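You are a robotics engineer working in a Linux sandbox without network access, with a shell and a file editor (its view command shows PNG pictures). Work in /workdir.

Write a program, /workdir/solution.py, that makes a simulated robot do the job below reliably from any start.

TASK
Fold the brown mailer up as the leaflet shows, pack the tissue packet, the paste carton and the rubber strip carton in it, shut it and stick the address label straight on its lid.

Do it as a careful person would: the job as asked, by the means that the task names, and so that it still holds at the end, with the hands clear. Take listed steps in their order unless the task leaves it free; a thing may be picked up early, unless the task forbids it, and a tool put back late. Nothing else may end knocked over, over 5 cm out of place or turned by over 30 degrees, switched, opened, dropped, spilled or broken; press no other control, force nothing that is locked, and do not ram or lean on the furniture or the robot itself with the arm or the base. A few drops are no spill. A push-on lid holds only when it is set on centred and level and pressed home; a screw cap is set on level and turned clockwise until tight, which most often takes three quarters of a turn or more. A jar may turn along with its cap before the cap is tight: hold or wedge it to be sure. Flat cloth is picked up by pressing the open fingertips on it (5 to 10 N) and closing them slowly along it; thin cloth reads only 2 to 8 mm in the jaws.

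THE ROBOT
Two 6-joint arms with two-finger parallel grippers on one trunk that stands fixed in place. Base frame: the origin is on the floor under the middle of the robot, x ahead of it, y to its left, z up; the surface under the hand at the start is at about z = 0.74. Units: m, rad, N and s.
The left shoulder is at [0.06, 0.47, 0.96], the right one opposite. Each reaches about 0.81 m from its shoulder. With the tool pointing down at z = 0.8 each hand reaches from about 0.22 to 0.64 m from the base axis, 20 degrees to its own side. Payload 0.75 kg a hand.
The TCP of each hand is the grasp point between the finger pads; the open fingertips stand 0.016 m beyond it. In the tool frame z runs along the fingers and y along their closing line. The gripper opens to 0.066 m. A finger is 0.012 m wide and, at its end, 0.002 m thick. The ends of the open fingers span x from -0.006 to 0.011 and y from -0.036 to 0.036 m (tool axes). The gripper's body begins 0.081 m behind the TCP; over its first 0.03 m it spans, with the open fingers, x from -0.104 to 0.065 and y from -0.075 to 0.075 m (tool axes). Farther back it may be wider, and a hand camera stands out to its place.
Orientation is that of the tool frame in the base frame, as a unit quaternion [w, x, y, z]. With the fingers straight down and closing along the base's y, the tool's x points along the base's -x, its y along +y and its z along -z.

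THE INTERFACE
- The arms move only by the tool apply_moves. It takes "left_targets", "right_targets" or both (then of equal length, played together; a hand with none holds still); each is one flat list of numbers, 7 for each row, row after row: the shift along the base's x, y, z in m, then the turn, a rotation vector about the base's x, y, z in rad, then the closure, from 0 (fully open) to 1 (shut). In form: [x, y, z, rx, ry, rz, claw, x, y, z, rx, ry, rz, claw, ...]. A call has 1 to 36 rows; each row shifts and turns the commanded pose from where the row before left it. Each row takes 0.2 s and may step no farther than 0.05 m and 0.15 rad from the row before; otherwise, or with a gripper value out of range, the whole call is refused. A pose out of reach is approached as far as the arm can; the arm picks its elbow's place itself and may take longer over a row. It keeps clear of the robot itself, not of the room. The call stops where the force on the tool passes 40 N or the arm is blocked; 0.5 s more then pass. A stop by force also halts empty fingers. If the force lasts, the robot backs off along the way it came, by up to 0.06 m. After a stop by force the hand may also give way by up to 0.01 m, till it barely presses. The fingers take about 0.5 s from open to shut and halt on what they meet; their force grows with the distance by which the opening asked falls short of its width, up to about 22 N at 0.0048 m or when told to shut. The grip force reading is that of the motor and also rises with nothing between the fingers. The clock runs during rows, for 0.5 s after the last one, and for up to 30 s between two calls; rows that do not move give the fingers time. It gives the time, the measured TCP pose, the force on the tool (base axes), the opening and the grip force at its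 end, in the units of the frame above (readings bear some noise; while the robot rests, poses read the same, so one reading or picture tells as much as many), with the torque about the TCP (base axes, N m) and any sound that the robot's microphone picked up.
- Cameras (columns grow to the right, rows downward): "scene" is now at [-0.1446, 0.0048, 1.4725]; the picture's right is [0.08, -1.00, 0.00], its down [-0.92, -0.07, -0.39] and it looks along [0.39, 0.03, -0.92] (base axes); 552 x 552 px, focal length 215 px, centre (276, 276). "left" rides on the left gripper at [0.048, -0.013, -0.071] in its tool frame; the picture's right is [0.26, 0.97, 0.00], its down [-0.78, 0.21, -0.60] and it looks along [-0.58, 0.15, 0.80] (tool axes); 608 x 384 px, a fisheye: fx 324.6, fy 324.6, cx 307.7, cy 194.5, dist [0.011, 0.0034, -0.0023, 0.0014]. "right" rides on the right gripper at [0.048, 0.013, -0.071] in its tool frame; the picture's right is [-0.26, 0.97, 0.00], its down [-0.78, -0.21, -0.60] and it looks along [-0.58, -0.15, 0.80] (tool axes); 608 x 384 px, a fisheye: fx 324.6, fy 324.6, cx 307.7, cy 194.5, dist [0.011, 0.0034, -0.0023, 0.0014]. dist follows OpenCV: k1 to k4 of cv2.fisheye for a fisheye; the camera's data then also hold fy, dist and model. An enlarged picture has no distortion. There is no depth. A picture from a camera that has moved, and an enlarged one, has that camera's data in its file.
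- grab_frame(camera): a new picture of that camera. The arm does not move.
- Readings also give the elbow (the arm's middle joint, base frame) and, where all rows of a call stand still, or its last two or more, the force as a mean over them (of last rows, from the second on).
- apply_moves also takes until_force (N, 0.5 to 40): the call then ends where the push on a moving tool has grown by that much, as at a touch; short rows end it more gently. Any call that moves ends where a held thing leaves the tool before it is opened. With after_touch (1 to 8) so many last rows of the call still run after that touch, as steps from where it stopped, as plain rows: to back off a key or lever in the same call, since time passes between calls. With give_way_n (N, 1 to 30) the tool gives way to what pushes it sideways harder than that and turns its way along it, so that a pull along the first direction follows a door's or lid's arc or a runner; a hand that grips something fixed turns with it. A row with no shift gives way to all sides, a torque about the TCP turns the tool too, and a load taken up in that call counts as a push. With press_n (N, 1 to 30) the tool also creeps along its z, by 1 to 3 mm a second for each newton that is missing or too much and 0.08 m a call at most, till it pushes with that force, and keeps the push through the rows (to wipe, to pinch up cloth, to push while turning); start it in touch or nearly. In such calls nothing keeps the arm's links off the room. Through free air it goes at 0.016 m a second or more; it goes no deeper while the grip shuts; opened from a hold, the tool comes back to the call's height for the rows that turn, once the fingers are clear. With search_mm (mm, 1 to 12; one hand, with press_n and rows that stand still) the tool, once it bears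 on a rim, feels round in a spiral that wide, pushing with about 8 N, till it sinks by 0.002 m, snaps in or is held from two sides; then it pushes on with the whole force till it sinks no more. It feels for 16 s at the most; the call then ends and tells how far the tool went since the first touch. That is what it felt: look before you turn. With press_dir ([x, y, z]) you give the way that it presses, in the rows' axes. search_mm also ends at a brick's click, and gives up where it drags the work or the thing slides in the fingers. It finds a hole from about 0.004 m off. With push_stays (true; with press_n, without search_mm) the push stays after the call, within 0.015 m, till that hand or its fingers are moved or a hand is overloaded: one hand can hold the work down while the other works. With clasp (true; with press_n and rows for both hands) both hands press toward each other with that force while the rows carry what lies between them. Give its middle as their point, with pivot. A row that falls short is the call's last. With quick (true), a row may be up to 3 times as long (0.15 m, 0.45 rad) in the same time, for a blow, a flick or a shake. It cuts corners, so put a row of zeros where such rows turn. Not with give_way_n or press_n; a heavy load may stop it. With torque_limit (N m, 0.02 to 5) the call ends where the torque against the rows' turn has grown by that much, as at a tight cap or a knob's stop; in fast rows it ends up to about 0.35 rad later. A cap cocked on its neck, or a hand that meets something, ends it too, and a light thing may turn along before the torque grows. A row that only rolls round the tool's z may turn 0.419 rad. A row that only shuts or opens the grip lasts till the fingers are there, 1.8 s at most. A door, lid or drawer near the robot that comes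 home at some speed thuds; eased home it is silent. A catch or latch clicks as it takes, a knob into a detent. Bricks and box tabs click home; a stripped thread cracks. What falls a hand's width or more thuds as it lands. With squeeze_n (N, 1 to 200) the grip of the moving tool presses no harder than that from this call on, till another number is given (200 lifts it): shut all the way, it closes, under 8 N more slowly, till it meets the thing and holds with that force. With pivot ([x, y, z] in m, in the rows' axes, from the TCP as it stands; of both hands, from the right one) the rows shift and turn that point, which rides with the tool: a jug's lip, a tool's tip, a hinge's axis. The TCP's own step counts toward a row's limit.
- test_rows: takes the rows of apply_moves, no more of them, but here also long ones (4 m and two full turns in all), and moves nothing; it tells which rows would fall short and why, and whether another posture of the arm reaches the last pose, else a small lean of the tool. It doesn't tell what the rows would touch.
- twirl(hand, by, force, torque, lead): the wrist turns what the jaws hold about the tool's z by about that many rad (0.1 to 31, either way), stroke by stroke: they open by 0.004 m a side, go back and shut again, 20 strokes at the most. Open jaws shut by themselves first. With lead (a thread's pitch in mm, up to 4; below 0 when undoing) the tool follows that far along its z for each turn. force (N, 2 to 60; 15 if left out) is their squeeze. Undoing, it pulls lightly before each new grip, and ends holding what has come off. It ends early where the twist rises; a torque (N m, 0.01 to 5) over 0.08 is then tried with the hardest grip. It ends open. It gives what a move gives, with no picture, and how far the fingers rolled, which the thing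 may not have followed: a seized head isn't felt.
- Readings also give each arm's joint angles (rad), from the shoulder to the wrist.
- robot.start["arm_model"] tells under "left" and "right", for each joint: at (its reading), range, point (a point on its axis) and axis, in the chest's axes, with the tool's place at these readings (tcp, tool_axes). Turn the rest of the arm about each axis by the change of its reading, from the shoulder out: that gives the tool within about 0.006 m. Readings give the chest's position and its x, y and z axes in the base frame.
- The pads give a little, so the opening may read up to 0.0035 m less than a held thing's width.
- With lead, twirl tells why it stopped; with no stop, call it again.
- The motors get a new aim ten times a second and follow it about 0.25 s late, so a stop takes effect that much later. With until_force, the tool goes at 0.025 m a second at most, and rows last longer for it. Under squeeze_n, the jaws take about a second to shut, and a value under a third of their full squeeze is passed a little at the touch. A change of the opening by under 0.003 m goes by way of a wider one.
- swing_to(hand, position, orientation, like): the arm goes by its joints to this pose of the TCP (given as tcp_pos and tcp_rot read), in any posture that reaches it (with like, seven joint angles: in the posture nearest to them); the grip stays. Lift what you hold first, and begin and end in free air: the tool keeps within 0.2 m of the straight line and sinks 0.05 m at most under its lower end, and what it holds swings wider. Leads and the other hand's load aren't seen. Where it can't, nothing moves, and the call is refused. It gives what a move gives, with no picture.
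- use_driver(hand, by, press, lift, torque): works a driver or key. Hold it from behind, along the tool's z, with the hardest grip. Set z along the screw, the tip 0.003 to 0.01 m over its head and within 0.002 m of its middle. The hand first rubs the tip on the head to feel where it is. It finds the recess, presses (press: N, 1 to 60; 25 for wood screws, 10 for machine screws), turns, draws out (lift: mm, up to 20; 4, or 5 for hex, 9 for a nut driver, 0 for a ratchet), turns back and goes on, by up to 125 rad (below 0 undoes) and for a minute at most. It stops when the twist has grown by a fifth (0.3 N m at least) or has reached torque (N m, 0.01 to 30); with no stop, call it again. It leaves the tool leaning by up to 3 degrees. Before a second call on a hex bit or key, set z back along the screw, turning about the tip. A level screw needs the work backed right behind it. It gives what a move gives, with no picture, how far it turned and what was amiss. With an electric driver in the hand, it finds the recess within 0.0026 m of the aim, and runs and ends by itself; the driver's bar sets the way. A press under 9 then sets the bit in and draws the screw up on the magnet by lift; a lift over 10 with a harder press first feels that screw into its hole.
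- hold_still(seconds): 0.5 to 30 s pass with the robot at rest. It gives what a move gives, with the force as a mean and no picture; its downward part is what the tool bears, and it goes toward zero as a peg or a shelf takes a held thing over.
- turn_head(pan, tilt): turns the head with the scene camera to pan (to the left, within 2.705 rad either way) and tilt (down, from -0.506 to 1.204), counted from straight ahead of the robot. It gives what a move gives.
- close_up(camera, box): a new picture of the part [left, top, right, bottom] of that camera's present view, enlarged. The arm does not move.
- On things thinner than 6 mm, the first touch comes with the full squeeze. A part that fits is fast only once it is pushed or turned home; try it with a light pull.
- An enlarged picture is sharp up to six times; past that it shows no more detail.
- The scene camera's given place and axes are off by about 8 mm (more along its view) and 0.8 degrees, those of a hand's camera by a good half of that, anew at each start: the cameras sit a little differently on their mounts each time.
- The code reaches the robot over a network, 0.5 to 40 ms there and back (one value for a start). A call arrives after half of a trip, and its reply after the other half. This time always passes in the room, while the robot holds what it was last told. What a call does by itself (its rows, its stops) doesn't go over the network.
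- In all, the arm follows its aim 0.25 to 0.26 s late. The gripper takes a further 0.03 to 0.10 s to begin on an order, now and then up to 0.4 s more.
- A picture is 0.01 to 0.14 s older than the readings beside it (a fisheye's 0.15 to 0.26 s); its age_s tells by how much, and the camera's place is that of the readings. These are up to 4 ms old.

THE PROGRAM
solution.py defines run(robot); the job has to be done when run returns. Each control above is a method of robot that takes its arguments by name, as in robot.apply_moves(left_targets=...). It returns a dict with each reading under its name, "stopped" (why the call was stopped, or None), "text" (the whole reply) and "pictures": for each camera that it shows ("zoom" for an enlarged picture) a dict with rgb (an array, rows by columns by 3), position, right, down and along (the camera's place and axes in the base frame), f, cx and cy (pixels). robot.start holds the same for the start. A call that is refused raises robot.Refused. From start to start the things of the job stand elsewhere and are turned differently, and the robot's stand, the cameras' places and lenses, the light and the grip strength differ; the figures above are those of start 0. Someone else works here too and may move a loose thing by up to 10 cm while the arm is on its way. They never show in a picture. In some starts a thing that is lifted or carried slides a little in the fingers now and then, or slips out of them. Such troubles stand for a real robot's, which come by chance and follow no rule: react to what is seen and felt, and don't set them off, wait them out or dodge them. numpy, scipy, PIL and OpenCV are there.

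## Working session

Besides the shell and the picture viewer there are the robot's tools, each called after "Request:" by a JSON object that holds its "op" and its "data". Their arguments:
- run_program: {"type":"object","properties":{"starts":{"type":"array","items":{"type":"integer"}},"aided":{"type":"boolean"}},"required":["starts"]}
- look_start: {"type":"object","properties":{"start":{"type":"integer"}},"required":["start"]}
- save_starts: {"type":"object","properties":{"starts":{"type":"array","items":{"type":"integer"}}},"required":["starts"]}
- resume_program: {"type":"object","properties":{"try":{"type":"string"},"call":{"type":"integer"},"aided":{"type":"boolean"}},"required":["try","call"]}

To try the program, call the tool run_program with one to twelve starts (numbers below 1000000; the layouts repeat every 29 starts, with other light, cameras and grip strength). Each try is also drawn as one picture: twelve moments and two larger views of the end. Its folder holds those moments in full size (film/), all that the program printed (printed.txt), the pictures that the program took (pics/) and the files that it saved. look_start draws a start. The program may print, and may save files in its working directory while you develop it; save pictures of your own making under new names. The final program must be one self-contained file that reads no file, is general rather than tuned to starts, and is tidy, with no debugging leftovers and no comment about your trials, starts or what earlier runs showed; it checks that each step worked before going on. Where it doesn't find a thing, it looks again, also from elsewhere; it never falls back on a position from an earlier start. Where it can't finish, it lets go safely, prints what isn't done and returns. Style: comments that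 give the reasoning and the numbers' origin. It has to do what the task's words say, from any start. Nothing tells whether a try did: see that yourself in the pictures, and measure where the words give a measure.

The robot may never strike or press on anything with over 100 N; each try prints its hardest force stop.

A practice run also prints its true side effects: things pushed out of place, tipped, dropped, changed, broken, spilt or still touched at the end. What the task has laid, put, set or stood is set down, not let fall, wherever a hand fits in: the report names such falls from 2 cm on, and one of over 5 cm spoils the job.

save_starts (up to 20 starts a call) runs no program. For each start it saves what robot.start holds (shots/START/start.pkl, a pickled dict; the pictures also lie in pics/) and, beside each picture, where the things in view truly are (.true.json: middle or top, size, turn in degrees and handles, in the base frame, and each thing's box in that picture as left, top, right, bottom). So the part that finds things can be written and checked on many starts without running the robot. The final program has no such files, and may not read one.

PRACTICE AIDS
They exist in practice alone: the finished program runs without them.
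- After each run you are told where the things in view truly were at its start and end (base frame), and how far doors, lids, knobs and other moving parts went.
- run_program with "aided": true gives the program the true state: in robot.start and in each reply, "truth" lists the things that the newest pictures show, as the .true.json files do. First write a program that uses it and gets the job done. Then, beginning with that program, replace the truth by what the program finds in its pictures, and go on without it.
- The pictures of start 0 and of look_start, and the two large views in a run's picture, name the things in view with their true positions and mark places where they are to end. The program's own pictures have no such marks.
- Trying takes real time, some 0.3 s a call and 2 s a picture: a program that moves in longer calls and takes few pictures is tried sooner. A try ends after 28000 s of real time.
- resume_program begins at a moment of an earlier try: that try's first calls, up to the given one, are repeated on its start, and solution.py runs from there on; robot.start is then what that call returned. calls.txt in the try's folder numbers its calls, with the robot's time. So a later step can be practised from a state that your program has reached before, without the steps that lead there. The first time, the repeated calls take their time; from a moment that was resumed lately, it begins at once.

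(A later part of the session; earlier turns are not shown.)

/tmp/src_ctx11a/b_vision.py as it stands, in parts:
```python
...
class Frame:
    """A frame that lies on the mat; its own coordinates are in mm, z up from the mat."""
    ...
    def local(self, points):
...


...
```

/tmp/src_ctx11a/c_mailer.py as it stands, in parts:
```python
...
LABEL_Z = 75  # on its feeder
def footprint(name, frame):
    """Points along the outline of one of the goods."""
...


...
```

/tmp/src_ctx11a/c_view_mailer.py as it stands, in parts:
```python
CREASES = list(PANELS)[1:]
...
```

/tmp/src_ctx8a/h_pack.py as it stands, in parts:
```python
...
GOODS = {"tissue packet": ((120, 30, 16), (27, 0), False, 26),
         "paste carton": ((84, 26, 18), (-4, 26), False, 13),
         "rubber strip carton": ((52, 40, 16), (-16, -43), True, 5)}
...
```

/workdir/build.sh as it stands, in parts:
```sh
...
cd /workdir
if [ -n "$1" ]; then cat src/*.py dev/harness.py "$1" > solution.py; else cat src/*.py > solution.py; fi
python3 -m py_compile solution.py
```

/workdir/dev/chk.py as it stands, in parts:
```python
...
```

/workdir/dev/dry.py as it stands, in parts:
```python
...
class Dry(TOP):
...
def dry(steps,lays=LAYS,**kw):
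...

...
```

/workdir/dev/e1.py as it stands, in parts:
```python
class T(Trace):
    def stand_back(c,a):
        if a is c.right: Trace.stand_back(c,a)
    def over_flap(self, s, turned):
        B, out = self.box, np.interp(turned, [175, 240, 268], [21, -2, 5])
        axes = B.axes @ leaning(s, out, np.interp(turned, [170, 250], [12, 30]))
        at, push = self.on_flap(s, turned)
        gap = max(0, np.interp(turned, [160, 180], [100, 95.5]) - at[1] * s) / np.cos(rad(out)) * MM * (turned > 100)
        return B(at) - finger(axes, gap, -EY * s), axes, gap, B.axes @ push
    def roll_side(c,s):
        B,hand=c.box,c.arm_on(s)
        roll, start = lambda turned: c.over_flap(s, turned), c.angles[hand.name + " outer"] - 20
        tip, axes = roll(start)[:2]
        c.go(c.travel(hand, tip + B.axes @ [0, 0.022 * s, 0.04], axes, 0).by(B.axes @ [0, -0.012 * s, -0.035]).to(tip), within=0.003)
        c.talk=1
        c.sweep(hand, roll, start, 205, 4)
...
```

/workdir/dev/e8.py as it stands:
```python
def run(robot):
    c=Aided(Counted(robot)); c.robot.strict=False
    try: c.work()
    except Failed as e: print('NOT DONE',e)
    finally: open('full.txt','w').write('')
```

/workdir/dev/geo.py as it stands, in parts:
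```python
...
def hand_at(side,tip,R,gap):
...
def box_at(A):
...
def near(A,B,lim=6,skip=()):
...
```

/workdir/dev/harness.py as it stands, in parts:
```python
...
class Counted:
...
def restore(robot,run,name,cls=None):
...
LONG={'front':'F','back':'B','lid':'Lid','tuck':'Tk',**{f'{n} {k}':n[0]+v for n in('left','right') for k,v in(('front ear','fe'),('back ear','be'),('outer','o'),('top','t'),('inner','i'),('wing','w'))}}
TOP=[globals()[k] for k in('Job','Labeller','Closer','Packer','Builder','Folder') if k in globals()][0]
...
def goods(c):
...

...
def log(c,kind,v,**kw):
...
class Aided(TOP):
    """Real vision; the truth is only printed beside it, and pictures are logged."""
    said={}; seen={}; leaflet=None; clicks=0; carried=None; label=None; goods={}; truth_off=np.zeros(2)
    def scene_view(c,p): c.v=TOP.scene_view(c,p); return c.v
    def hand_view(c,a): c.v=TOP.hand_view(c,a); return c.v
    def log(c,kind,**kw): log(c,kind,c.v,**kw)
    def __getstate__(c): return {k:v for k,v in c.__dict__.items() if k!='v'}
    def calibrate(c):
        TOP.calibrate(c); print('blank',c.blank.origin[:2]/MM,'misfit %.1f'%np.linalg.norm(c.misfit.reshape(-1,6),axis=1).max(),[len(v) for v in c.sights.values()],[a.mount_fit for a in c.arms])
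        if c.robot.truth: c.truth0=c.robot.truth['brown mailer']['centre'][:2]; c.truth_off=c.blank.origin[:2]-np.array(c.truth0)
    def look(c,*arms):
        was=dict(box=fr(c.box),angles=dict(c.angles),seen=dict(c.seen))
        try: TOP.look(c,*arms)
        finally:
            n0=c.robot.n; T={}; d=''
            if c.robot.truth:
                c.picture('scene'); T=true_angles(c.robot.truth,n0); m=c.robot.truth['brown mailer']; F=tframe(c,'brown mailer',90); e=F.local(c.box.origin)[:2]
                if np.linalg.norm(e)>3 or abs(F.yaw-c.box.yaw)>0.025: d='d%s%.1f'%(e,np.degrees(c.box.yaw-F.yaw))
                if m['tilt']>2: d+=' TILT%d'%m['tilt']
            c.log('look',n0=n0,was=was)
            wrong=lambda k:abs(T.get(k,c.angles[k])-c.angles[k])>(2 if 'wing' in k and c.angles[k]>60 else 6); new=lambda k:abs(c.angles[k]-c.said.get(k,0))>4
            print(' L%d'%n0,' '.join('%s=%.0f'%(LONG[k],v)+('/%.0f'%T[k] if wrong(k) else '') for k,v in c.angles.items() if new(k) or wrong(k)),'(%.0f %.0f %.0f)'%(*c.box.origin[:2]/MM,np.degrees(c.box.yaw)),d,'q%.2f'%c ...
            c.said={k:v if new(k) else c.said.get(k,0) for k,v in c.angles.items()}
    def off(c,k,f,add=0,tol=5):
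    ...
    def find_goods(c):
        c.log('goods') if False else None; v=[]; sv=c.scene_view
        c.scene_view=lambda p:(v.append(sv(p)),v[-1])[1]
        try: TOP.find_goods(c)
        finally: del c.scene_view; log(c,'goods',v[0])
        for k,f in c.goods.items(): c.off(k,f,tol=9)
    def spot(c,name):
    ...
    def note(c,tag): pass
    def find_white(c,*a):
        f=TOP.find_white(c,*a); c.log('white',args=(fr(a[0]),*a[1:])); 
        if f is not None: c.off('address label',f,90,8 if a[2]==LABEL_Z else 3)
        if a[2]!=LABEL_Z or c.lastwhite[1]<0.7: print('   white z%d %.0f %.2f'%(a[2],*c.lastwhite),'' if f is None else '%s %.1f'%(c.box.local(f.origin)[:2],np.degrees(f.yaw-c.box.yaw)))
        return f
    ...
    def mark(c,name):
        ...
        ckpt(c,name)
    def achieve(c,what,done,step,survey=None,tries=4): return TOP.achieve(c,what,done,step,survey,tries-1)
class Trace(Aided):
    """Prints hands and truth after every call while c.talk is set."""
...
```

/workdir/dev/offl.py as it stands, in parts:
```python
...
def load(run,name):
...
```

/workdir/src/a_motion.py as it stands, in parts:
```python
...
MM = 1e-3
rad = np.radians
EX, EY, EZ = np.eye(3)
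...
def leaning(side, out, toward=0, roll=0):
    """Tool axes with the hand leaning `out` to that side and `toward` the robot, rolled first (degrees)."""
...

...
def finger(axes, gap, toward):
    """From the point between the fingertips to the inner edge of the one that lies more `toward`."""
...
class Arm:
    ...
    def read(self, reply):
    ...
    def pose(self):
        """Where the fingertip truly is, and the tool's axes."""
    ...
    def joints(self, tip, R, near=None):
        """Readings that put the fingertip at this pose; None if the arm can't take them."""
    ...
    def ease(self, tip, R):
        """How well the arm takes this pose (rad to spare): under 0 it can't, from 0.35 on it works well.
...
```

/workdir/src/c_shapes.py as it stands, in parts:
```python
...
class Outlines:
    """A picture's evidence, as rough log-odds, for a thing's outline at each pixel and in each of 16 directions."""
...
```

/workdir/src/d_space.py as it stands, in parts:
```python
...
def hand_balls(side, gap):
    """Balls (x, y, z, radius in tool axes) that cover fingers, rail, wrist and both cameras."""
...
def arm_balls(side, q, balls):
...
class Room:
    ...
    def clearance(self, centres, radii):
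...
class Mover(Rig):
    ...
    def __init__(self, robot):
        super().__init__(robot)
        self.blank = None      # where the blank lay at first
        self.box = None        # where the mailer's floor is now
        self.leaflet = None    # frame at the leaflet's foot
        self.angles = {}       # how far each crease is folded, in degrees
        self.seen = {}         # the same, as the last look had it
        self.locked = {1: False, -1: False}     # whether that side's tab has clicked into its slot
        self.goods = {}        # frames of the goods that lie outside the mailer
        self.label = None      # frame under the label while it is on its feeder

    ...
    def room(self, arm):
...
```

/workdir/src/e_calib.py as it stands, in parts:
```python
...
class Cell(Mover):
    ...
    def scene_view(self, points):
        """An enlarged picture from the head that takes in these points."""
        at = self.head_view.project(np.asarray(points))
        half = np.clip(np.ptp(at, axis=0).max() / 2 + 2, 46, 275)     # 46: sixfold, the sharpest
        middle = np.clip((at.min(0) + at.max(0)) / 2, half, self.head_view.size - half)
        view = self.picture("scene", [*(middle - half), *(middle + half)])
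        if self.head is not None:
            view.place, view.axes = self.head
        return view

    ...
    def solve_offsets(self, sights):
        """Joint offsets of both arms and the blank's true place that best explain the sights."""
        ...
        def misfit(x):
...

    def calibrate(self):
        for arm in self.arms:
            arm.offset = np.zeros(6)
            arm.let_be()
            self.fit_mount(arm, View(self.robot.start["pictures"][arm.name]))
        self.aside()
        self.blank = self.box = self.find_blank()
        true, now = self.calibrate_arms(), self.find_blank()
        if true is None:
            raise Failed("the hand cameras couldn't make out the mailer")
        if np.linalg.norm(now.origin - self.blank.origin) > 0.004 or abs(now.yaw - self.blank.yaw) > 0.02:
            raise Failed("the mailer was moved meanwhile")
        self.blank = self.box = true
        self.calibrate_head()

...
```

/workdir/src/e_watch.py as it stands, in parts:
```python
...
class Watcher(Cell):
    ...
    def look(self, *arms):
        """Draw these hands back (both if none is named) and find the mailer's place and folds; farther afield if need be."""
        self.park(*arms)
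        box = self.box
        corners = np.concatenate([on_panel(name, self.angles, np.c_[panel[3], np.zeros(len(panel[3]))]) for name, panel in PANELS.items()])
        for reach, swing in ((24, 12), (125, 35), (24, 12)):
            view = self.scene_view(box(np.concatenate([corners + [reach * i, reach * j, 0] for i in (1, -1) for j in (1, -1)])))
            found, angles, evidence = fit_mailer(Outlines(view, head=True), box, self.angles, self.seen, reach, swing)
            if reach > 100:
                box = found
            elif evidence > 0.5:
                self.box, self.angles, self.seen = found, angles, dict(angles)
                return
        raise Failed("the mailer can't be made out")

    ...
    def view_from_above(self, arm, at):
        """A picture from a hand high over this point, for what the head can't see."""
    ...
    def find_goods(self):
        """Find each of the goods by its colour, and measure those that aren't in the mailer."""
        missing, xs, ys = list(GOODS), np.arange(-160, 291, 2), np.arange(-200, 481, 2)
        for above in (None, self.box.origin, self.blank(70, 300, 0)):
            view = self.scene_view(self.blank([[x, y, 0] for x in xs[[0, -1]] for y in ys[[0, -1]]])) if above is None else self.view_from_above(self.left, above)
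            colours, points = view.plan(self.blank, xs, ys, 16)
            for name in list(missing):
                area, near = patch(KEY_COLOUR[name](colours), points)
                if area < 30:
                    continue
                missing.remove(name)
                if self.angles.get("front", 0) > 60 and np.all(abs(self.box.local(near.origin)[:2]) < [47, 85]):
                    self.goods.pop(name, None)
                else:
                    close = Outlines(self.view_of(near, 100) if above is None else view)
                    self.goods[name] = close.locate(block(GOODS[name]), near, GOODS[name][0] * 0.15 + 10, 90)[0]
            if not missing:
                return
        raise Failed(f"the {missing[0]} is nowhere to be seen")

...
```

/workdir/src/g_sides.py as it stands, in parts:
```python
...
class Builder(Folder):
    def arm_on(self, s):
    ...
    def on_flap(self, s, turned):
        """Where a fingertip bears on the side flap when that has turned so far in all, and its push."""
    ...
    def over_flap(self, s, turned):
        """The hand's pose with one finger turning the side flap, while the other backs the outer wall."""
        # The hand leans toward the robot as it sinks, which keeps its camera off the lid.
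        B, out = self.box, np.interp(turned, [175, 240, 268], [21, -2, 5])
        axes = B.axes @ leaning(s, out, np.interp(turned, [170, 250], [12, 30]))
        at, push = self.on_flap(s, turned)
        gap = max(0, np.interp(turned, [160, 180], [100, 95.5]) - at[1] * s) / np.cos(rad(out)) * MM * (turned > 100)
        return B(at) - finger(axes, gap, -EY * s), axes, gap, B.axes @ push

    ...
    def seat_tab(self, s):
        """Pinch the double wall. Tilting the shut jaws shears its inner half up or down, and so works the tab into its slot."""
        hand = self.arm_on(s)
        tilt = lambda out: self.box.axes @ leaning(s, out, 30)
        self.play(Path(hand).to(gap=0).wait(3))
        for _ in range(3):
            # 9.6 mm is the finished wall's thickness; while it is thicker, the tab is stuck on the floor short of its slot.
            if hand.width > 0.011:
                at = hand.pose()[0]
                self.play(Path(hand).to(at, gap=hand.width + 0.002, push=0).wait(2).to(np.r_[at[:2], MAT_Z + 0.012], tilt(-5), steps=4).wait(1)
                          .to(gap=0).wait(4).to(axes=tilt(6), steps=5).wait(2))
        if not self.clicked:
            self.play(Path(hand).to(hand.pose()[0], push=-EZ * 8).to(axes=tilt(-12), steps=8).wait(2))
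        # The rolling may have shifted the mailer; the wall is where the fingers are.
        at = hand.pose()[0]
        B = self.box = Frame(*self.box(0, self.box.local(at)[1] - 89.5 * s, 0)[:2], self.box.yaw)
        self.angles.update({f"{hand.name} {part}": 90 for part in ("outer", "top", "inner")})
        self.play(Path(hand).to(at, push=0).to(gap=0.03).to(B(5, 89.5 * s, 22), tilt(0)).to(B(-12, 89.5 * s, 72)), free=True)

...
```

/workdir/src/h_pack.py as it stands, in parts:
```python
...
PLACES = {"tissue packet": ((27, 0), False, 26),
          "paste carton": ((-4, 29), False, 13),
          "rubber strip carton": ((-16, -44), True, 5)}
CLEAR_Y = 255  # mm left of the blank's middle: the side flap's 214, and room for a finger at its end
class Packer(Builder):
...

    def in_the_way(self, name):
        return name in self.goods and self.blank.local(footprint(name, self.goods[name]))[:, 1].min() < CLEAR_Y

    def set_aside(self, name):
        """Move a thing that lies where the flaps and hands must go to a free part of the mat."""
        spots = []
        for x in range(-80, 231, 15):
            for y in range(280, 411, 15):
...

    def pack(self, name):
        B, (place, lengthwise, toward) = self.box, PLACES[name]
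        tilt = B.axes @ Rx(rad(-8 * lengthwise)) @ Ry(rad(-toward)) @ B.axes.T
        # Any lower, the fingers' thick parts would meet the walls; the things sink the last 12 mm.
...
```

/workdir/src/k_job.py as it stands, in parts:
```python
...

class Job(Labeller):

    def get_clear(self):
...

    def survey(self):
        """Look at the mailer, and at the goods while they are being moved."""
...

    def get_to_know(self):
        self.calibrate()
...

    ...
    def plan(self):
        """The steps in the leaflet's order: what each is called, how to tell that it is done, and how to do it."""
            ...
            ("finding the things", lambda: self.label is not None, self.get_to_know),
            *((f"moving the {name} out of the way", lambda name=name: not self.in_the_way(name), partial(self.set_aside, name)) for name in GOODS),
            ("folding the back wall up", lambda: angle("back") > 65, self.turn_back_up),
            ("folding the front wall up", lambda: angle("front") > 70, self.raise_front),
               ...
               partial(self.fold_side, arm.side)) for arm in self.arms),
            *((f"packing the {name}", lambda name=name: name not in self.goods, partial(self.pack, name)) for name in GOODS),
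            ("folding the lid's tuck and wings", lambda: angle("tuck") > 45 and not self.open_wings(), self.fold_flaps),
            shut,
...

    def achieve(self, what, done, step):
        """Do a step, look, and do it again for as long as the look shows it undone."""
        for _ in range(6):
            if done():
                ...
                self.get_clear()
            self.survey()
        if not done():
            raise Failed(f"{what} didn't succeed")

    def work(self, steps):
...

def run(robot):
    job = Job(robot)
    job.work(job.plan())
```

```bash
cd /workdir && python3 - <<'E'
def sub(p,*pairs):
    s=open(p).read()
    for a,b in pairs:
        assert a in s,(p,a[:60]); s=s.replace(a,b)
    open(p,'w').write(s)
sub('src/e_calib.py',('''    def calibrate(self):
''','''    def calibrate(self):
        self.head = None
'''))
sub('src/d_space.py',('self.angles = {}       # how far','self.angles = dict.fromkeys(CREASES, 0)     # how far'),('self.seen = {}         # the same','self.seen = dict(self.angles)               # the same'))
sub('src/e_watch.py',('''        for reach, swing in ((24, 12), (125, 35), (24, 12)):
            view = self.scene_view(box(np.concatenate([corners + [reach * i, reach * j, 0] for i in (1, -1) for j in (1, -1)])))
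            found, angles, evidence = fit_mailer(Outlines(view, head=True), box, self.angles, self.seen, reach, swing)
''','''        for reach, swing, head in ((24, 12, True), (125, 35, True), (24, 12, True), (24, 12, False)):
            around = box(np.concatenate([corners + [reach * i, reach * j, 0] for i in (1, -1) for j in (1, -1)]))
            view = self.scene_view(around) if head else self.view_from_above((arms or self.arms)[0], box.origin)
            found, angles, evidence = fit_mailer(Outlines(view, head), box, self.angles, self.seen, reach, swing)
'''),('''        """Find each of the goods by its colour, and measure those that aren't in the mailer."""''','''        """Find each of the goods by its colour; measures and gives those that aren't in the mailer."""'''),
('''            if not missing:
                return
''','''            if not missing:
                return self.goods
'''))
sub('src/h_pack.py',('''    def in_the_way(self, name):
        return name in self.goods and self.blank.local(footprint(name, self.goods[name]))[:, 1].min() < CLEAR_Y

    def set_aside(self, name):
        """Move a thing that lies where the flaps and hands must go to a free part of the mat."""
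        spots = []
''','''    def in_the_way(self, goods):
        return [name for name, at in goods.items() if self.blank.local(footprint(name, at))[:, 1].min() < CLEAR_Y]

    def set_aside(self):
        """Move a thing that lies where the flaps and hands must go to a free part of the mat."""
        name, spots = self.in_the_way(self.goods)[0], []
'''),('''    def pack(self, name):
''','''    def pack_next(self):
        name = min(self.goods, key=list(PLACES).index)
'''))
s=open('src/k_job.py').read()
a=s.index('    def survey'); b=s.index('    def get_to_know'); s=s[:a]+s[b:]
open('src/k_job.py','w').write(s)
sub('src/k_job.py',('''            *((f"moving the {name} out of the way", lambda name=name: not self.in_the_way(name), partial(self.set_aside, name)) for name in GOODS),
''','''            ("moving the goods out of the way", lambda: not self.in_the_way(self.find_goods()), self.set_aside),
'''),('''            *((f"packing the {name}", lambda name=name: name not in self.goods, partial(self.pack, name)) for name in GOODS),
''','''            ("packing the goods", lambda: not self.find_goods(), self.pack_next),
'''),('''        for _ in range(6):''','''        for _ in range(TRIES):'''),('''            self.survey()
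''','''            if self.head is not None:
                self.look()
'''),('''class Job(Labeller):
''','''TRIES = 7     # of each step; some take three goes when all is well


class Job(Labeller):
'''))
sub('dev/harness.py',('''    said={}; seen={}; leaflet=None; clicks=0;''','''    said={}; seen={}; leaflet=None; clicked=False; tries=5;'''),
('''        TOP.calibrate(c); print('blank',c.blank.origin[:2]/MM,'misfit %.1f'%np.linalg.norm(c.misfit.reshape(-1,6),axis=1).max(),[len(v) for v in c.sights.values()],[a.mount_fit for a in c.arms])''',
'''        TOP.calibrate(c); print('blank',c.blank.origin[:2]/MM,c.nsights,[a.mount_fit for a in c.arms])'''),
('''    def look(c,*arms):
        was=''','''    def solve_offsets(c,s): c.nsights=[len(v) for v in s.values()]; return TOP.solve_offsets(c,s)
    def regain(c,gaps):
        import inspect
        print('     in',[f.function for f in inspect.stack(0)[1:7] if f.function not in('play','go','settle','sweep','achieve','work','<lambda>')],*['%s%s w%.0f F%s'%(a.name[0],c.box.local(a.pose()[0]).round(),a.width/MM,a.force.round()) for a in gaps])
        TOP.regain(c,gaps)
    def look(c,*arms):
        was='''),("'q%.2f'%c.evidence if c.evidence<0.75 else '')","'q%.2f'%LAST['q'] if LAST['q']<0.68 else '')"),
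('''        try: TOP.find_goods(c)
''','''        try: return TOP.find_goods(c)
'''),('''        finally: del c.scene_view; log(c,'goods',v[0])
        for k,f in c.goods.items(): c.off(k,f,tol=9)''','''        finally:
            del c.scene_view; log(c,'goods',v[0])
            for k,f in c.goods.items(): c.off(k,f,tol=9)'''),
('''    def find_white(c,*a):
        f=TOP.find_white(c,*a);''','''    def view_from_above(c,*a): print('   ABOVE',c.robot.n); return TOP.view_from_above(c,*a)
    def find_white(c,*a,**k):
        f=TOP.find_white(c,*a,**k);'''),
('''if a[2]!=LABEL_Z or c.lastwhite[1]<0.7: print('   white z%d %.0f %.2f'%(a[2],*c.lastwhite),''','''if a[2]!=LABEL_Z and f is not None: print('   white z%d'%a[2],'''),
('''    def achieve(c,what,done,step,survey=None,tries=4): return TOP.achieve(c,what,done,step,survey,tries-1)
''','''    def achieve(c,what,done,step):
        global TRIES; TRIES=c.tries+2*('goods' in what or 'back' in what); n=c.robot.n
        TOP.achieve(c,what,done,step); tag=TAGS[[s[0] for s in c.plan()].index(what)]
        if tag and c.robot.n>n: c.mark(tag)
TAGS=['','aside','back','walls','','ears','left','right','packed','flaps','shut','label']
LAST={'q':1}; _fit=fit_mailer
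def fit_mailer(*a): r=_fit(*a); LAST['q']=r[2]; return r
def onward(c,tag):
    if not hasattr(c,'locked'): c.locked={1:TAGS.index(tag)>=6,-1:TAGS.index(tag)>=7}
    c.robot.strict=False; c.work(c.plan()[TAGS.index(tag)+1:])
'''))
open('dev/e8.py','w').write('''def run(robot):
    c=Aided(Counted(robot)); c.robot.strict=False
    c.work(c.plan())
''')
open('dev/e1.py','w').write('''class T(Trace):
    def seat_tab(c,s): c.talk=1; Trace.seat_tab(c,s)
    def press_side(c,s):
        try: Trace.press_side(c,s)
        finally: c.talk=0
def run(robot):
    onward(restore(robot,'082_start10','ears',T),'ears')
''')
E
./build.sh dev/e1.py
```

```text
(no output)
```

Request:
{"op": "resume_program", "data": {"try": "082_start10", "call": 200, "aided": true}}

```text
start 10: the program ran to its end; ended at 1309 s after 276 calls; force stops 0; side effects: none; picture: runs/086_start10/film.png
truly, at the start (base frame, m): brown mailer middle [0.34, 0.085, 0.75], turned -90.0 degrees; tissue packet middle [0.499, 0.337, 0.757], turned 123.0 degrees; brown mailer inside top [0.344, 0.085, 0.752], turned -90.0 degrees; paste carton middle [0.306, 0.474, 0.758], turned 6.0 degrees; rubber strip carton middle [0.41, 0.38, 0.757], turned 12.0 degrees; address label middle [0.41, -0.235, 0.824], turned -90.0 degrees; brown mailer left inner wall middle [0.341, 0.272, 0.75], turned to -0.0 degrees (shut 90.0, open 0.0); brown mailer left wall top middle [0.341, 0.24, 0.75], turned to -0.0 degrees (shut 90.0, open 0.0); brown mailer right front ear middle [0.264, -0.024, 0.75], turned to -0.0 degrees (shut 90.0, open 0.0); brown mailer left outer wall middle [0.341, 0.208, 0.75], turned to 0.0 degrees (shut 90.0, open 0.0); brown mailer right outer wall middle [0.339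, -0.037, 0.75], turned to 0.0 degrees (shut 90.0, open 0.0); brown mailer right wall top middle [0.339, -0.069, 0.75], turned to -0.0 degrees (shut 90.0, open 0.0); brown mailer left back ear middle [0.416, 0.195, 0.75], turned to 0.0 degrees (shut 90.0, open 0.0); brown mailer right inner wall middle [0.338, -0.101, 0.75], turned to -0.0 degrees (shut 90.0, open 0.0); brown mailer front wall middle [0.264, 0.086, 0.75], turned to 0.0 degrees (shut 90.0, open 0.0); brown mailer right back ear middle [0.414, -0.026, 0.75], turned to 0.0 degrees (shut 90.0, open 0.0)
truly, at the end (base frame, m): brown mailer middle [0.377, 0.014, 0.75], turned -91.0 degrees; rubber strip carton middle [0.359, -0.034, 0.76], turned 89.0 degrees; address label middle [0.38, -0.006, 0.809], turned -88.0 degrees; bare wing panel middle [0.389, -0.545, 0.753], turned 90.0 degrees; bare tail panel middle [0.39, -0.62, 0.753], turned -90.0 degrees; label feeder middle [0.471, -0.236, 0.786], turned -90.0 degrees; ring weight middle [0.52, -0.56, 0.75], turned -90.0 degrees; bare wing panel middle [0.389, -0.7, 0.753], turned -90.0 degrees; ring weight middle [0.52, -0.625, 0.75], turned -90.0 degrees; brown mailer left wall top middle [0.378, 0.104, 0.809], turned to 82.1 degrees (shut 90.0, open 0.0); brown mailer left front ear middle [0.347, 0.104, 0.781], turned to 89.3 degrees (shut 90.0, open 0.0); brown mailer left outer wall middle [0.378, 0.107, 0.78], turned to 89.6 degrees (shut 90.0, open 0.0); ring weight middle [0.585, -0.56, 0.75], turned -90.0 degrees; brown mailer left inner wall middle [0.378, 0.1, 0.781], turned to 97.1 degrees (shut 90.0, open 0.0); brown mailer right wall top middle [0.376, -0.076, 0.809], turned to 86.9 degrees (shut 90.0, open 0.0); brown mailer left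 lid wing middle [0.38, 0.095, 0.785], turned to 91.9 degrees (shut 90.0, open 0.0)
truly, parts that move: brown mailer left inner wall turns from 90 (shut) to 0 (open) degrees: -0 at the start, -0 to 116.1 on the way, 97.1 at the end; brown mailer left wall top turns from 90 (shut) to 0 (open) degrees: -0 at the start, -0 to 85.5 on the way, 82.1 at the end; brown mailer right front ear turns from 90 (shut) to 0 (open) degrees: -0 at the start, -0 to 91.7 on the way, 89.6 at the end; brown mailer left outer wall turns from 90 (shut) to 0 (open) degrees: 0 at the start, 0 to 90.5 on the way, 89.6 at the end; brown mailer right outer wall turns from 90 (shut) to 0 (open) degrees: 0 at the start, -2.9 to 90.5 on the way, 89.5 at the end; brown mailer right wall top turns from 90 (shut) to 0 (open) degrees: -0 at the start, -0 to 89 on the way, 86.9 at the end; brown mailer left back ear turns from 90 (shut) to 0 (open) degrees: 0 at the start, 0 to 90 on the way, 89.4 at the end; brown mailer right inner wall turns from 90 (shut) to 0 (open) degrees: -0 at the start, -0 to 112.4 on the way, 92.4 at the end
 L215 F=92 lo=49 rw=5 (395 83 -0)  
223 l[9 91 22] w12 F[3 -3 -2]  F=89 lfe=89 lbe=89 lo=90 lt=71 li=104 lw=13 rfe=91 rbe=79 B=82 box[1 3 1]
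224 l[11 91 19] w9 F[3 -3 -6]  lt=64 li=116
   SOUND 225 heard: click
225 l[11 94 18] w12 F[2 -1 -5]  lt=86 li=95
226 l[-13 88 72] w29 F[0 1 1]  box[1 -1 1]
 L230 B=83 lfe=75/89 lbe=78/89 lo=89 lt=90 li=90 rw=-4 (396 85 -0)  
<left 232> L246 lfe=58/89 lbe=80/89 li=103/96 ro=47 (396 84 0)  
254 r[16 -86 35] w15 F[-2 1 -3]  lt=83 rbe=89 ro=89 rt=88 ri=76 B=89 box[3 1 2]
255 r[31 -84 41] w10 F[1 7 -12]  rt=68 ri=112 rw=-5 B=93 box[8 4 6]
256 r[38 -79 58] w12 F[-2 -3 -7]  rt=75 ri=106 F=86 B=91 box[13 5 8] tilt5
257 r[-12 -87 73] w30 F[1 2 -2]  F=89 ro=51 rt=54 ri=62 box[0 -9 1]
258 r[1 -90 71] w0 F[0 2 0]  rbe=87
259 r[-1 -85 73] w0 F[0 -1 -1] 
260 r[1 -88 70] w0 F[0 0 0] 
261 r[2 -87 62] w0 F[-1 -1 -12]  rt=42 ri=78
262 r[-3 -89 70] w0 F[0 1 0]  rt=51 ri=62
263 r[0 -84 70] w0 F[0 -1 0] 
264 r[0 -88 69] w0 F[-2 0 1]  rt=54
265 r[0 -84 71] w0 F[0 -1 0] 
266 r[1 -87 68] w0 F[-1 0 0] 
267 r[0 -85 62] w0 F[1 0 -12]  rt=40 ri=81
268 r[-3 -85 73] w0 F[-1 -2 1]  rt=49 ri=62
269 r[-1 -88 72] w0 F[0 0 -1] 
270 r[-1 -91 69] w0 F[0 1 0]  rt=53
271 r[1 -90 70] w0 F[0 1 0] 
272 r[-1 -87 71] w0 F[1 0 -1] 
273 r[-1 -86 63] w0 F[-1 -2 -11]  rt=41 ri=80 box[-1 -8 1]
274 r[-4 -91 70] w0 F[2 2 -1]  rt=51 ri=63
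 L278 B=89 lfe=75/89 lbe=77/89 lw=-2 lt=79 rbe=107 rt=44 ri=67 (393 84 0)  
 L283 lfe=54/89 lbe=79/89 lt=91/83 (392 85 1)  
   STOP 290 row 25 (right hand): the held thing left the tool; the comm
     in ['roll_side', 'fold_side'] r[9 -87 22] w12 F[10 17 -3]
293 r[6 -87 21] w9 F[2 2 -1]  rbe=89 ro=90 rt=72 ri=108 B=94 box[3 3 2]
   SOUND 294 heard: click
294 r[7 -88 21] w12 F[2 2 -5]  rt=89 ri=92 B=92 box[4 4 2]
295 r[-13 -86 75] w30 F[4 4 -3]  box[3 2 2]
 L302 lfe=79/89 li=110 rfe=80 rbe=80 ro=89 rt=93 ri=101 (371 15 1)  
<right 304>    END CLEARANCE 317 left -0.008
 L325 lfe=79/89 lt=86 (371 14 1)  
 L347 F=84 lfe=81/89 ri=105 (368 15 2)  
 L366 lfe=81/89 rt=88 (368 15 2)  
   t[31.2 1.8]91/0 p[-3 28.9]90/0 r[-14.5 -48.8]91/0
<packed 370> L386 Tk=54 lfe=81/89 lw=92 lt=81 li=115 rbe=101 ri=110 (373 9 3)  
 L403 lfe=80/89 rw=92 (372 10 2)  
<flaps 405> L419 Lid=94 Tk=82 lfe=80/89 lw=81 rbe=81 rw=86 rt=82 (378 11 -1)  
<shut 421>   white z94 [1.6 -19] -2.1
 L473 lfe=80/89 lw=81/92 li=119/97 rt=81/87 (379 10 -1)  
   white z61 [2.4 -19.6] 2.2
<label 476>The mailer is folded, packed, shut and labelled.
```

```bash
cd /workdir && sed -n '247,257p;284,295p' runs/086_start10/calls.txt | tr '\n' ';'; cat > /tmp/p2.py <<'E'
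exec(open('/workdir/dev/offl.py').read())
np.set_printoptions(formatter={'float_kind':lambda v:'%.2f'%v})
c=load('086_start10','left'); c.box=Frame(0.396,0.084); a=c.right; print(a.offset)
c.angles.update({'right outer':47,'back':88})
for t in (30,90,150,185,205,225,240,255,268):
    tip,R,g,p=c.over_flap(-1,t); q=a.joints(tip,R); print(t,c.box.local(tip).round(),q,'%.2f'%a.ease(tip,R),'%.0f'%(c.room(a).clearance(*arm_balls(-1,q+a.offset,hand_balls(-1,g)[10:]))*1000))
for o in (6,-5,-12):
    R=leaning(-1,o,30); print(o,a.joints(tip,R),a.ease(tip,R))
E
python3 /tmp/p2.py
```

```text
247 702.9 s grab_frame;248 708.4 s apply_moves;249 709.7 s apply_moves;250 716.5 s apply_moves;251 722.2 s apply_moves;252 730.5 s apply_moves;253 737.4 s apply_moves;254 739.4 s apply_moves;255 744.7 s apply_moves;256 748.4 s apply_moves;257 751.9 s apply_moves;284 814.1 s grab_frame;285 818.3 s apply_moves;286 819.6 s apply_moves;287 821.8 s apply_moves;288 825.9 s apply_moves;289 827.4 s apply_moves;290 832.8 s apply_moves;291 833.9 s apply_moves;292 835.2 s apply_moves;293 837.3 s apply_moves;294 841.3 s apply_moves;295 844.6 s apply_moves;[-0.02 0.00 -0.00 0.02 0.02 -0.08]
30 [-24.00 -181.00 51.00] [0.85 0.45 1.88 0.19 0.39 0.77] 0.39 34
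90 [-15.00 -94.00 102.00] [0.96 0.55 1.49 0.04 0.66 1.02] 0.66 57
150 [-4.00 -79.00 75.00] [0.96 0.65 1.41 0.05 0.64 1.02] 0.64 30
185 [2.00 -73.00 51.00] [0.99 0.72 1.35 -0.11 0.65 1.16] 0.65 11
205 [5.00 -73.00 41.00] [1.04 0.78 1.27 -0.31 0.75 1.31] 0.63 -5
225 [5.00 -75.00 28.00] [1.09 0.86 1.19 -0.47 0.87 1.41] 0.55 -15
240 [5.00 -78.00 19.00] [1.12 0.91 1.13 -0.56 0.95 1.46] 0.50 -8
255 [5.00 -84.00 15.00] [1.12 0.86 1.27 -0.64 0.82 1.57] 0.55 1
268 [5.00 -89.00 15.00] [1.11 0.82 1.36 -0.66 0.72 1.62] 0.59 2
6 [1.10 0.81 1.37 -0.67 0.70 1.64] 0.602080651121388
-5 [1.13 0.91 1.17 -0.63 0.97 1.50] 0.5010958534782484
-12 [1.15 0.99 1.01 -0.63 1.14 1.41] 0.417512048241104
```

```bash
cd /workdir && cat > /tmp/p2.py <<'E'
exec(open('/workdir/dev/dry.py').read())
Dry.goods={}; Dry.label=None; Dry.carried=None
def ev(c,s,roll,tw):
    a=c.arm_on(s); B=c.box; out=[]; es=[]; h=c.arm_on(-s)
    h.q=h.joints(B(-48,-48*s,44),leaning(-s,34,0,90)); h.gap=0
    bx=box_at({LONG[m]:v for m,v in c.angles.items()}); H=hand_at(-s,np.array([-48,-48.*s,44]),leaning(-s,34,0,90),0)
    for t,o in [(t,None) for t in (30,90,150,185,205,225,240,268)]+[(268,-12)]:
        o=np.interp(t,[175,240,268],[21,-2,5]) if o is None else o
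        axes=leaning(s,o,np.interp(t,*tw),roll); at,_=c.on_flap(s,t)
        gap=max(0,np.interp(t,[160,180],[100,95.5])-at[1]*s)/np.cos(rad(o))*MM*(t>100)
        tip=B(at)-finger(axes,gap,-EY*s); es.append(a.ease(tip,axes))
        hb=hand_at(s,B.local(tip),axes,round(gap/MM/6)*6)
        r=near({m:v for m,v in hb.items() if m[0]!='f'},bx,12)+' '+near(hb,H,15)
        if r.strip(): out.append('%d:%s'%(t,r))
    print(s,roll,tw,'y',round(B.origin[1],3),'ease %.2f'%min(es),out)
for lay,s in((10,-1),(14,1),(14,-1),(10,1)):
    c=Dry(lay); c.box=Frame(0.395,c.blank.origin[1] if s>0 else max(0.015,c.blank.origin[1]))
    c.angles.update({'front':90,'back':90,**{f'{a} {b}':90 for a in('left','right') for b in('front ear','back ear')}})
    for roll,tw in ((0,([170,250],[12,30])),(0,([150,205],[12,33])),(180,([170,250],[12,20]))): ev(c,s,roll,tw)
E
python3 /tmp/p2.py
```

```text
-1 0 ([170, 250], [12, 30]) y 0.085 ease 0.41 ['205:d405/Tk:1 ', '225:d405/Tk:-11 ', '240:d405/Tk:-2 ', '268:d405/Tk:4 ', '268:d405/Tk:3 d405/Lid:8 ']
-1 0 ([150, 205], [12, 33]) y 0.085 ease 0.41 ['205:d405/Tk:10 ', '225:d405/Tk:10 ', '240:d405/Tk:10 ', '268:d405/Tk:10 ', '268:rail/F:9 d405/Tk:10 d405/Lid:11 ']
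-1 180 ([170, 250], [12, 20]) y 0.085 ease 0.37 ['205:eye/rw:10 ']
1 0 ([170, 250], [12, 30]) y -0.117 ease 0.27 ['205:d405/Tk:1 ', '225:d405/Tk:-11 ', '240:d405/Tk:-2 ', '268:d405/Tk:4 ', '268:d405/Tk:3 d405/Lid:8 ']
1 0 ([150, 205], [12, 33]) y -0.117 ease 0.29 ['205:d405/Tk:10 ', '225:d405/Tk:10 ', '240:d405/Tk:10 ', '268:d405/Tk:10 ', '268:rail/F:9 d405/Tk:10 d405/Lid:11 ']
1 180 ([170, 250], [12, 20]) y -0.117 ease -1.00 ['205:eye/lw:10 ']
-1 0 ([170, 250], [12, 30]) y 0.015 ease 0.34 ['205:d405/Tk:1 ', '225:d405/Tk:-11 ', '240:d405/Tk:-2 ', '268:d405/Tk:4 ', '268:d405/Tk:3 d405/Lid:8 ']
-1 0 ([150, 205], [12, 33]) y 0.015 ease 0.34 ['205:d405/Tk:10 ', '225:d405/Tk:10 ', '240:d405/Tk:10 ', '268:d405/Tk:10 ', '268:rail/F:9 d405/Tk:10 d405/Lid:11 ']
-1 180 ([170, 250], [12, 20]) y 0.015 ease 0.33 ['205:eye/rw:10 ']
1 0 ([170, 250], [12, 30]) y 0.085 ease 0.35 ['205:d405/Tk:1 ', '225:d405/Tk:-11 ', '240:d405/Tk:-2 ', '268:d405/Tk:4 ', '268:d405/Tk:3 d405/Lid:8 ']
1 0 ([150, 205], [12, 33]) y 0.085 ease 0.21 ['205:d405/Tk:10 ', '225:d405/Tk:10 ', '240:d405/Tk:10 ', '268:d405/Tk:10 ', '268:rail/F:9 d405/Tk:10 d405/Lid:11 ']
1 180 ([170, 250], [12, 20]) y 0.085 ease -1.00 ['205:eye/lw:10 ']
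```

```bash
cd /workdir && cat > /tmp/p3.py <<'E'
exec(open('/workdir/dev/dry.py').read())
Dry.goods={}; Dry.label=None; Dry.carried=None
np.set_printoptions(formatter={'float_kind':lambda v:'%.2f'%v})
def ev(c,s,tw,ow):
    a=c.arm_on(s); B=c.box; out=[]; es=[]; bx=box_at({LONG[m]:v for m,v in c.angles.items()})
    for t,o in [(t,None) for t in (30,90,150,175,190,205,215,225,240,268)]+[(268,-12)]:
        o=np.interp(t,*ow) if o is None else o
        axes=leaning(s,o,np.interp(t,*tw)); at,_=c.on_flap(s,t)
        gap=max(0,np.interp(t,[160,180],[100,95.5])-at[1]*s)/np.cos(rad(o))*MM*(t>100)
        tip=B(at)-finger(axes,gap,-EY*s); es.append(a.ease(tip,axes))
        hb=hand_at(s,B.local(tip),axes,round(gap/MM/6)*6)
        r=near({m:v for m,v in hb.items() if m[0]!='f'},bx,8)
        if r.strip(): out.append('%d:%s'%(t,r))
    print(s,tw,'y',round(B.origin[1],3),np.array(es),out)
for y,s in((.085,1),(.05,1),(-.117,1),(.015,-1)):
    c=Dry(10); c.box=Frame(0.395,y)
    c.angles.update({'front':90,'back':90,**{f'{a} {b}':90 for a in('left','right') for b in('front ear','back ear')}})
    for tw in (([150,205],[12,33]),([170,215],[12,32])): ev(c,s,tw,([175,240,268],[21,-2,5]))
E
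python3 /tmp/p3.py
```

```text
1 ([150, 205], [12, 33]) y 0.085 [0.35 0.50 0.45 0.19 0.24 0.36 0.42 0.48 0.57 0.41 0.74] []
1 ([170, 215], [12, 32]) y 0.085 [0.35 0.50 0.45 0.35 0.29 0.34 0.41 0.48 0.56 0.40 0.74] ['205:d405/Tk:5']
1 ([150, 205], [12, 33]) y 0.05 [0.34 0.52 0.47 0.24 0.30 0.42 0.48 0.54 0.63 0.46 0.77] []
1 ([170, 215], [12, 32]) y 0.05 [0.34 0.52 0.47 0.38 0.35 0.41 0.48 0.54 0.63 0.46 0.77] ['205:d405/Tk:5']
1 ([150, 205], [12, 33]) y -0.117 [0.45 0.75 0.67 0.59 0.61 0.55 0.51 0.46 0.40 0.50 0.29] []
1 ([170, 215], [12, 32]) y -0.117 [0.45 0.75 0.67 0.63 0.59 0.55 0.51 0.46 0.39 0.50 0.28] ['205:d405/Tk:5']
-1 ([150, 205], [12, 33]) y 0.015 [0.34 0.58 0.54 0.35 0.43 0.54 0.60 0.67 0.69 0.58 0.63] []
-1 ([170, 215], [12, 32]) y 0.015 [0.34 0.58 0.54 0.47 0.48 0.54 0.60 0.67 0.69 0.58 0.63] ['205:d405/Tk:5']
```

```bash
cd /workdir && python3 - <<'E'
def sub(p,*pairs):
    s=open(p).read()
    for a,b in pairs:
        assert a in s,(p,a[:60]); s=s.replace(a,b)
    open(p,'w').write(s)
sub('src/g_sides.py',('np.interp(turned, [170, 250], [12, 30])','np.interp(turned, [170, 212], [12, 32])'),('leaning(s, out, 30)','leaning(s, out, 32)'))
sub('dev/harness.py',("wrong=lambda k:abs(T.get(k,c.angles[k])-c.angles[k])>(2 if 'wing' in k and c.angles[k]>60 else 6); new=lambda k:abs(c.angles[k]-c.said.get(k,0))>4",
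"inside=lambda k:c.locked.get({'l':1,'r':-1}.get(k[0]) if ' ' in k else 0) and k.split()[-1] in('ear','top','inner')\n            wrong=lambda k:not inside(k) and abs(T.get(k,c.angles[k])-c.angles[k])>(2 if 'wing' in k and c.angles[k]>60 else 6); new=lambda k:not inside(k) and abs(c.angles[k]-c.said.get(k,0))>(4 if c.angles[k]>12 else 12)"))
E
./build.sh dev/e8.py
```

```text
(no output)
```

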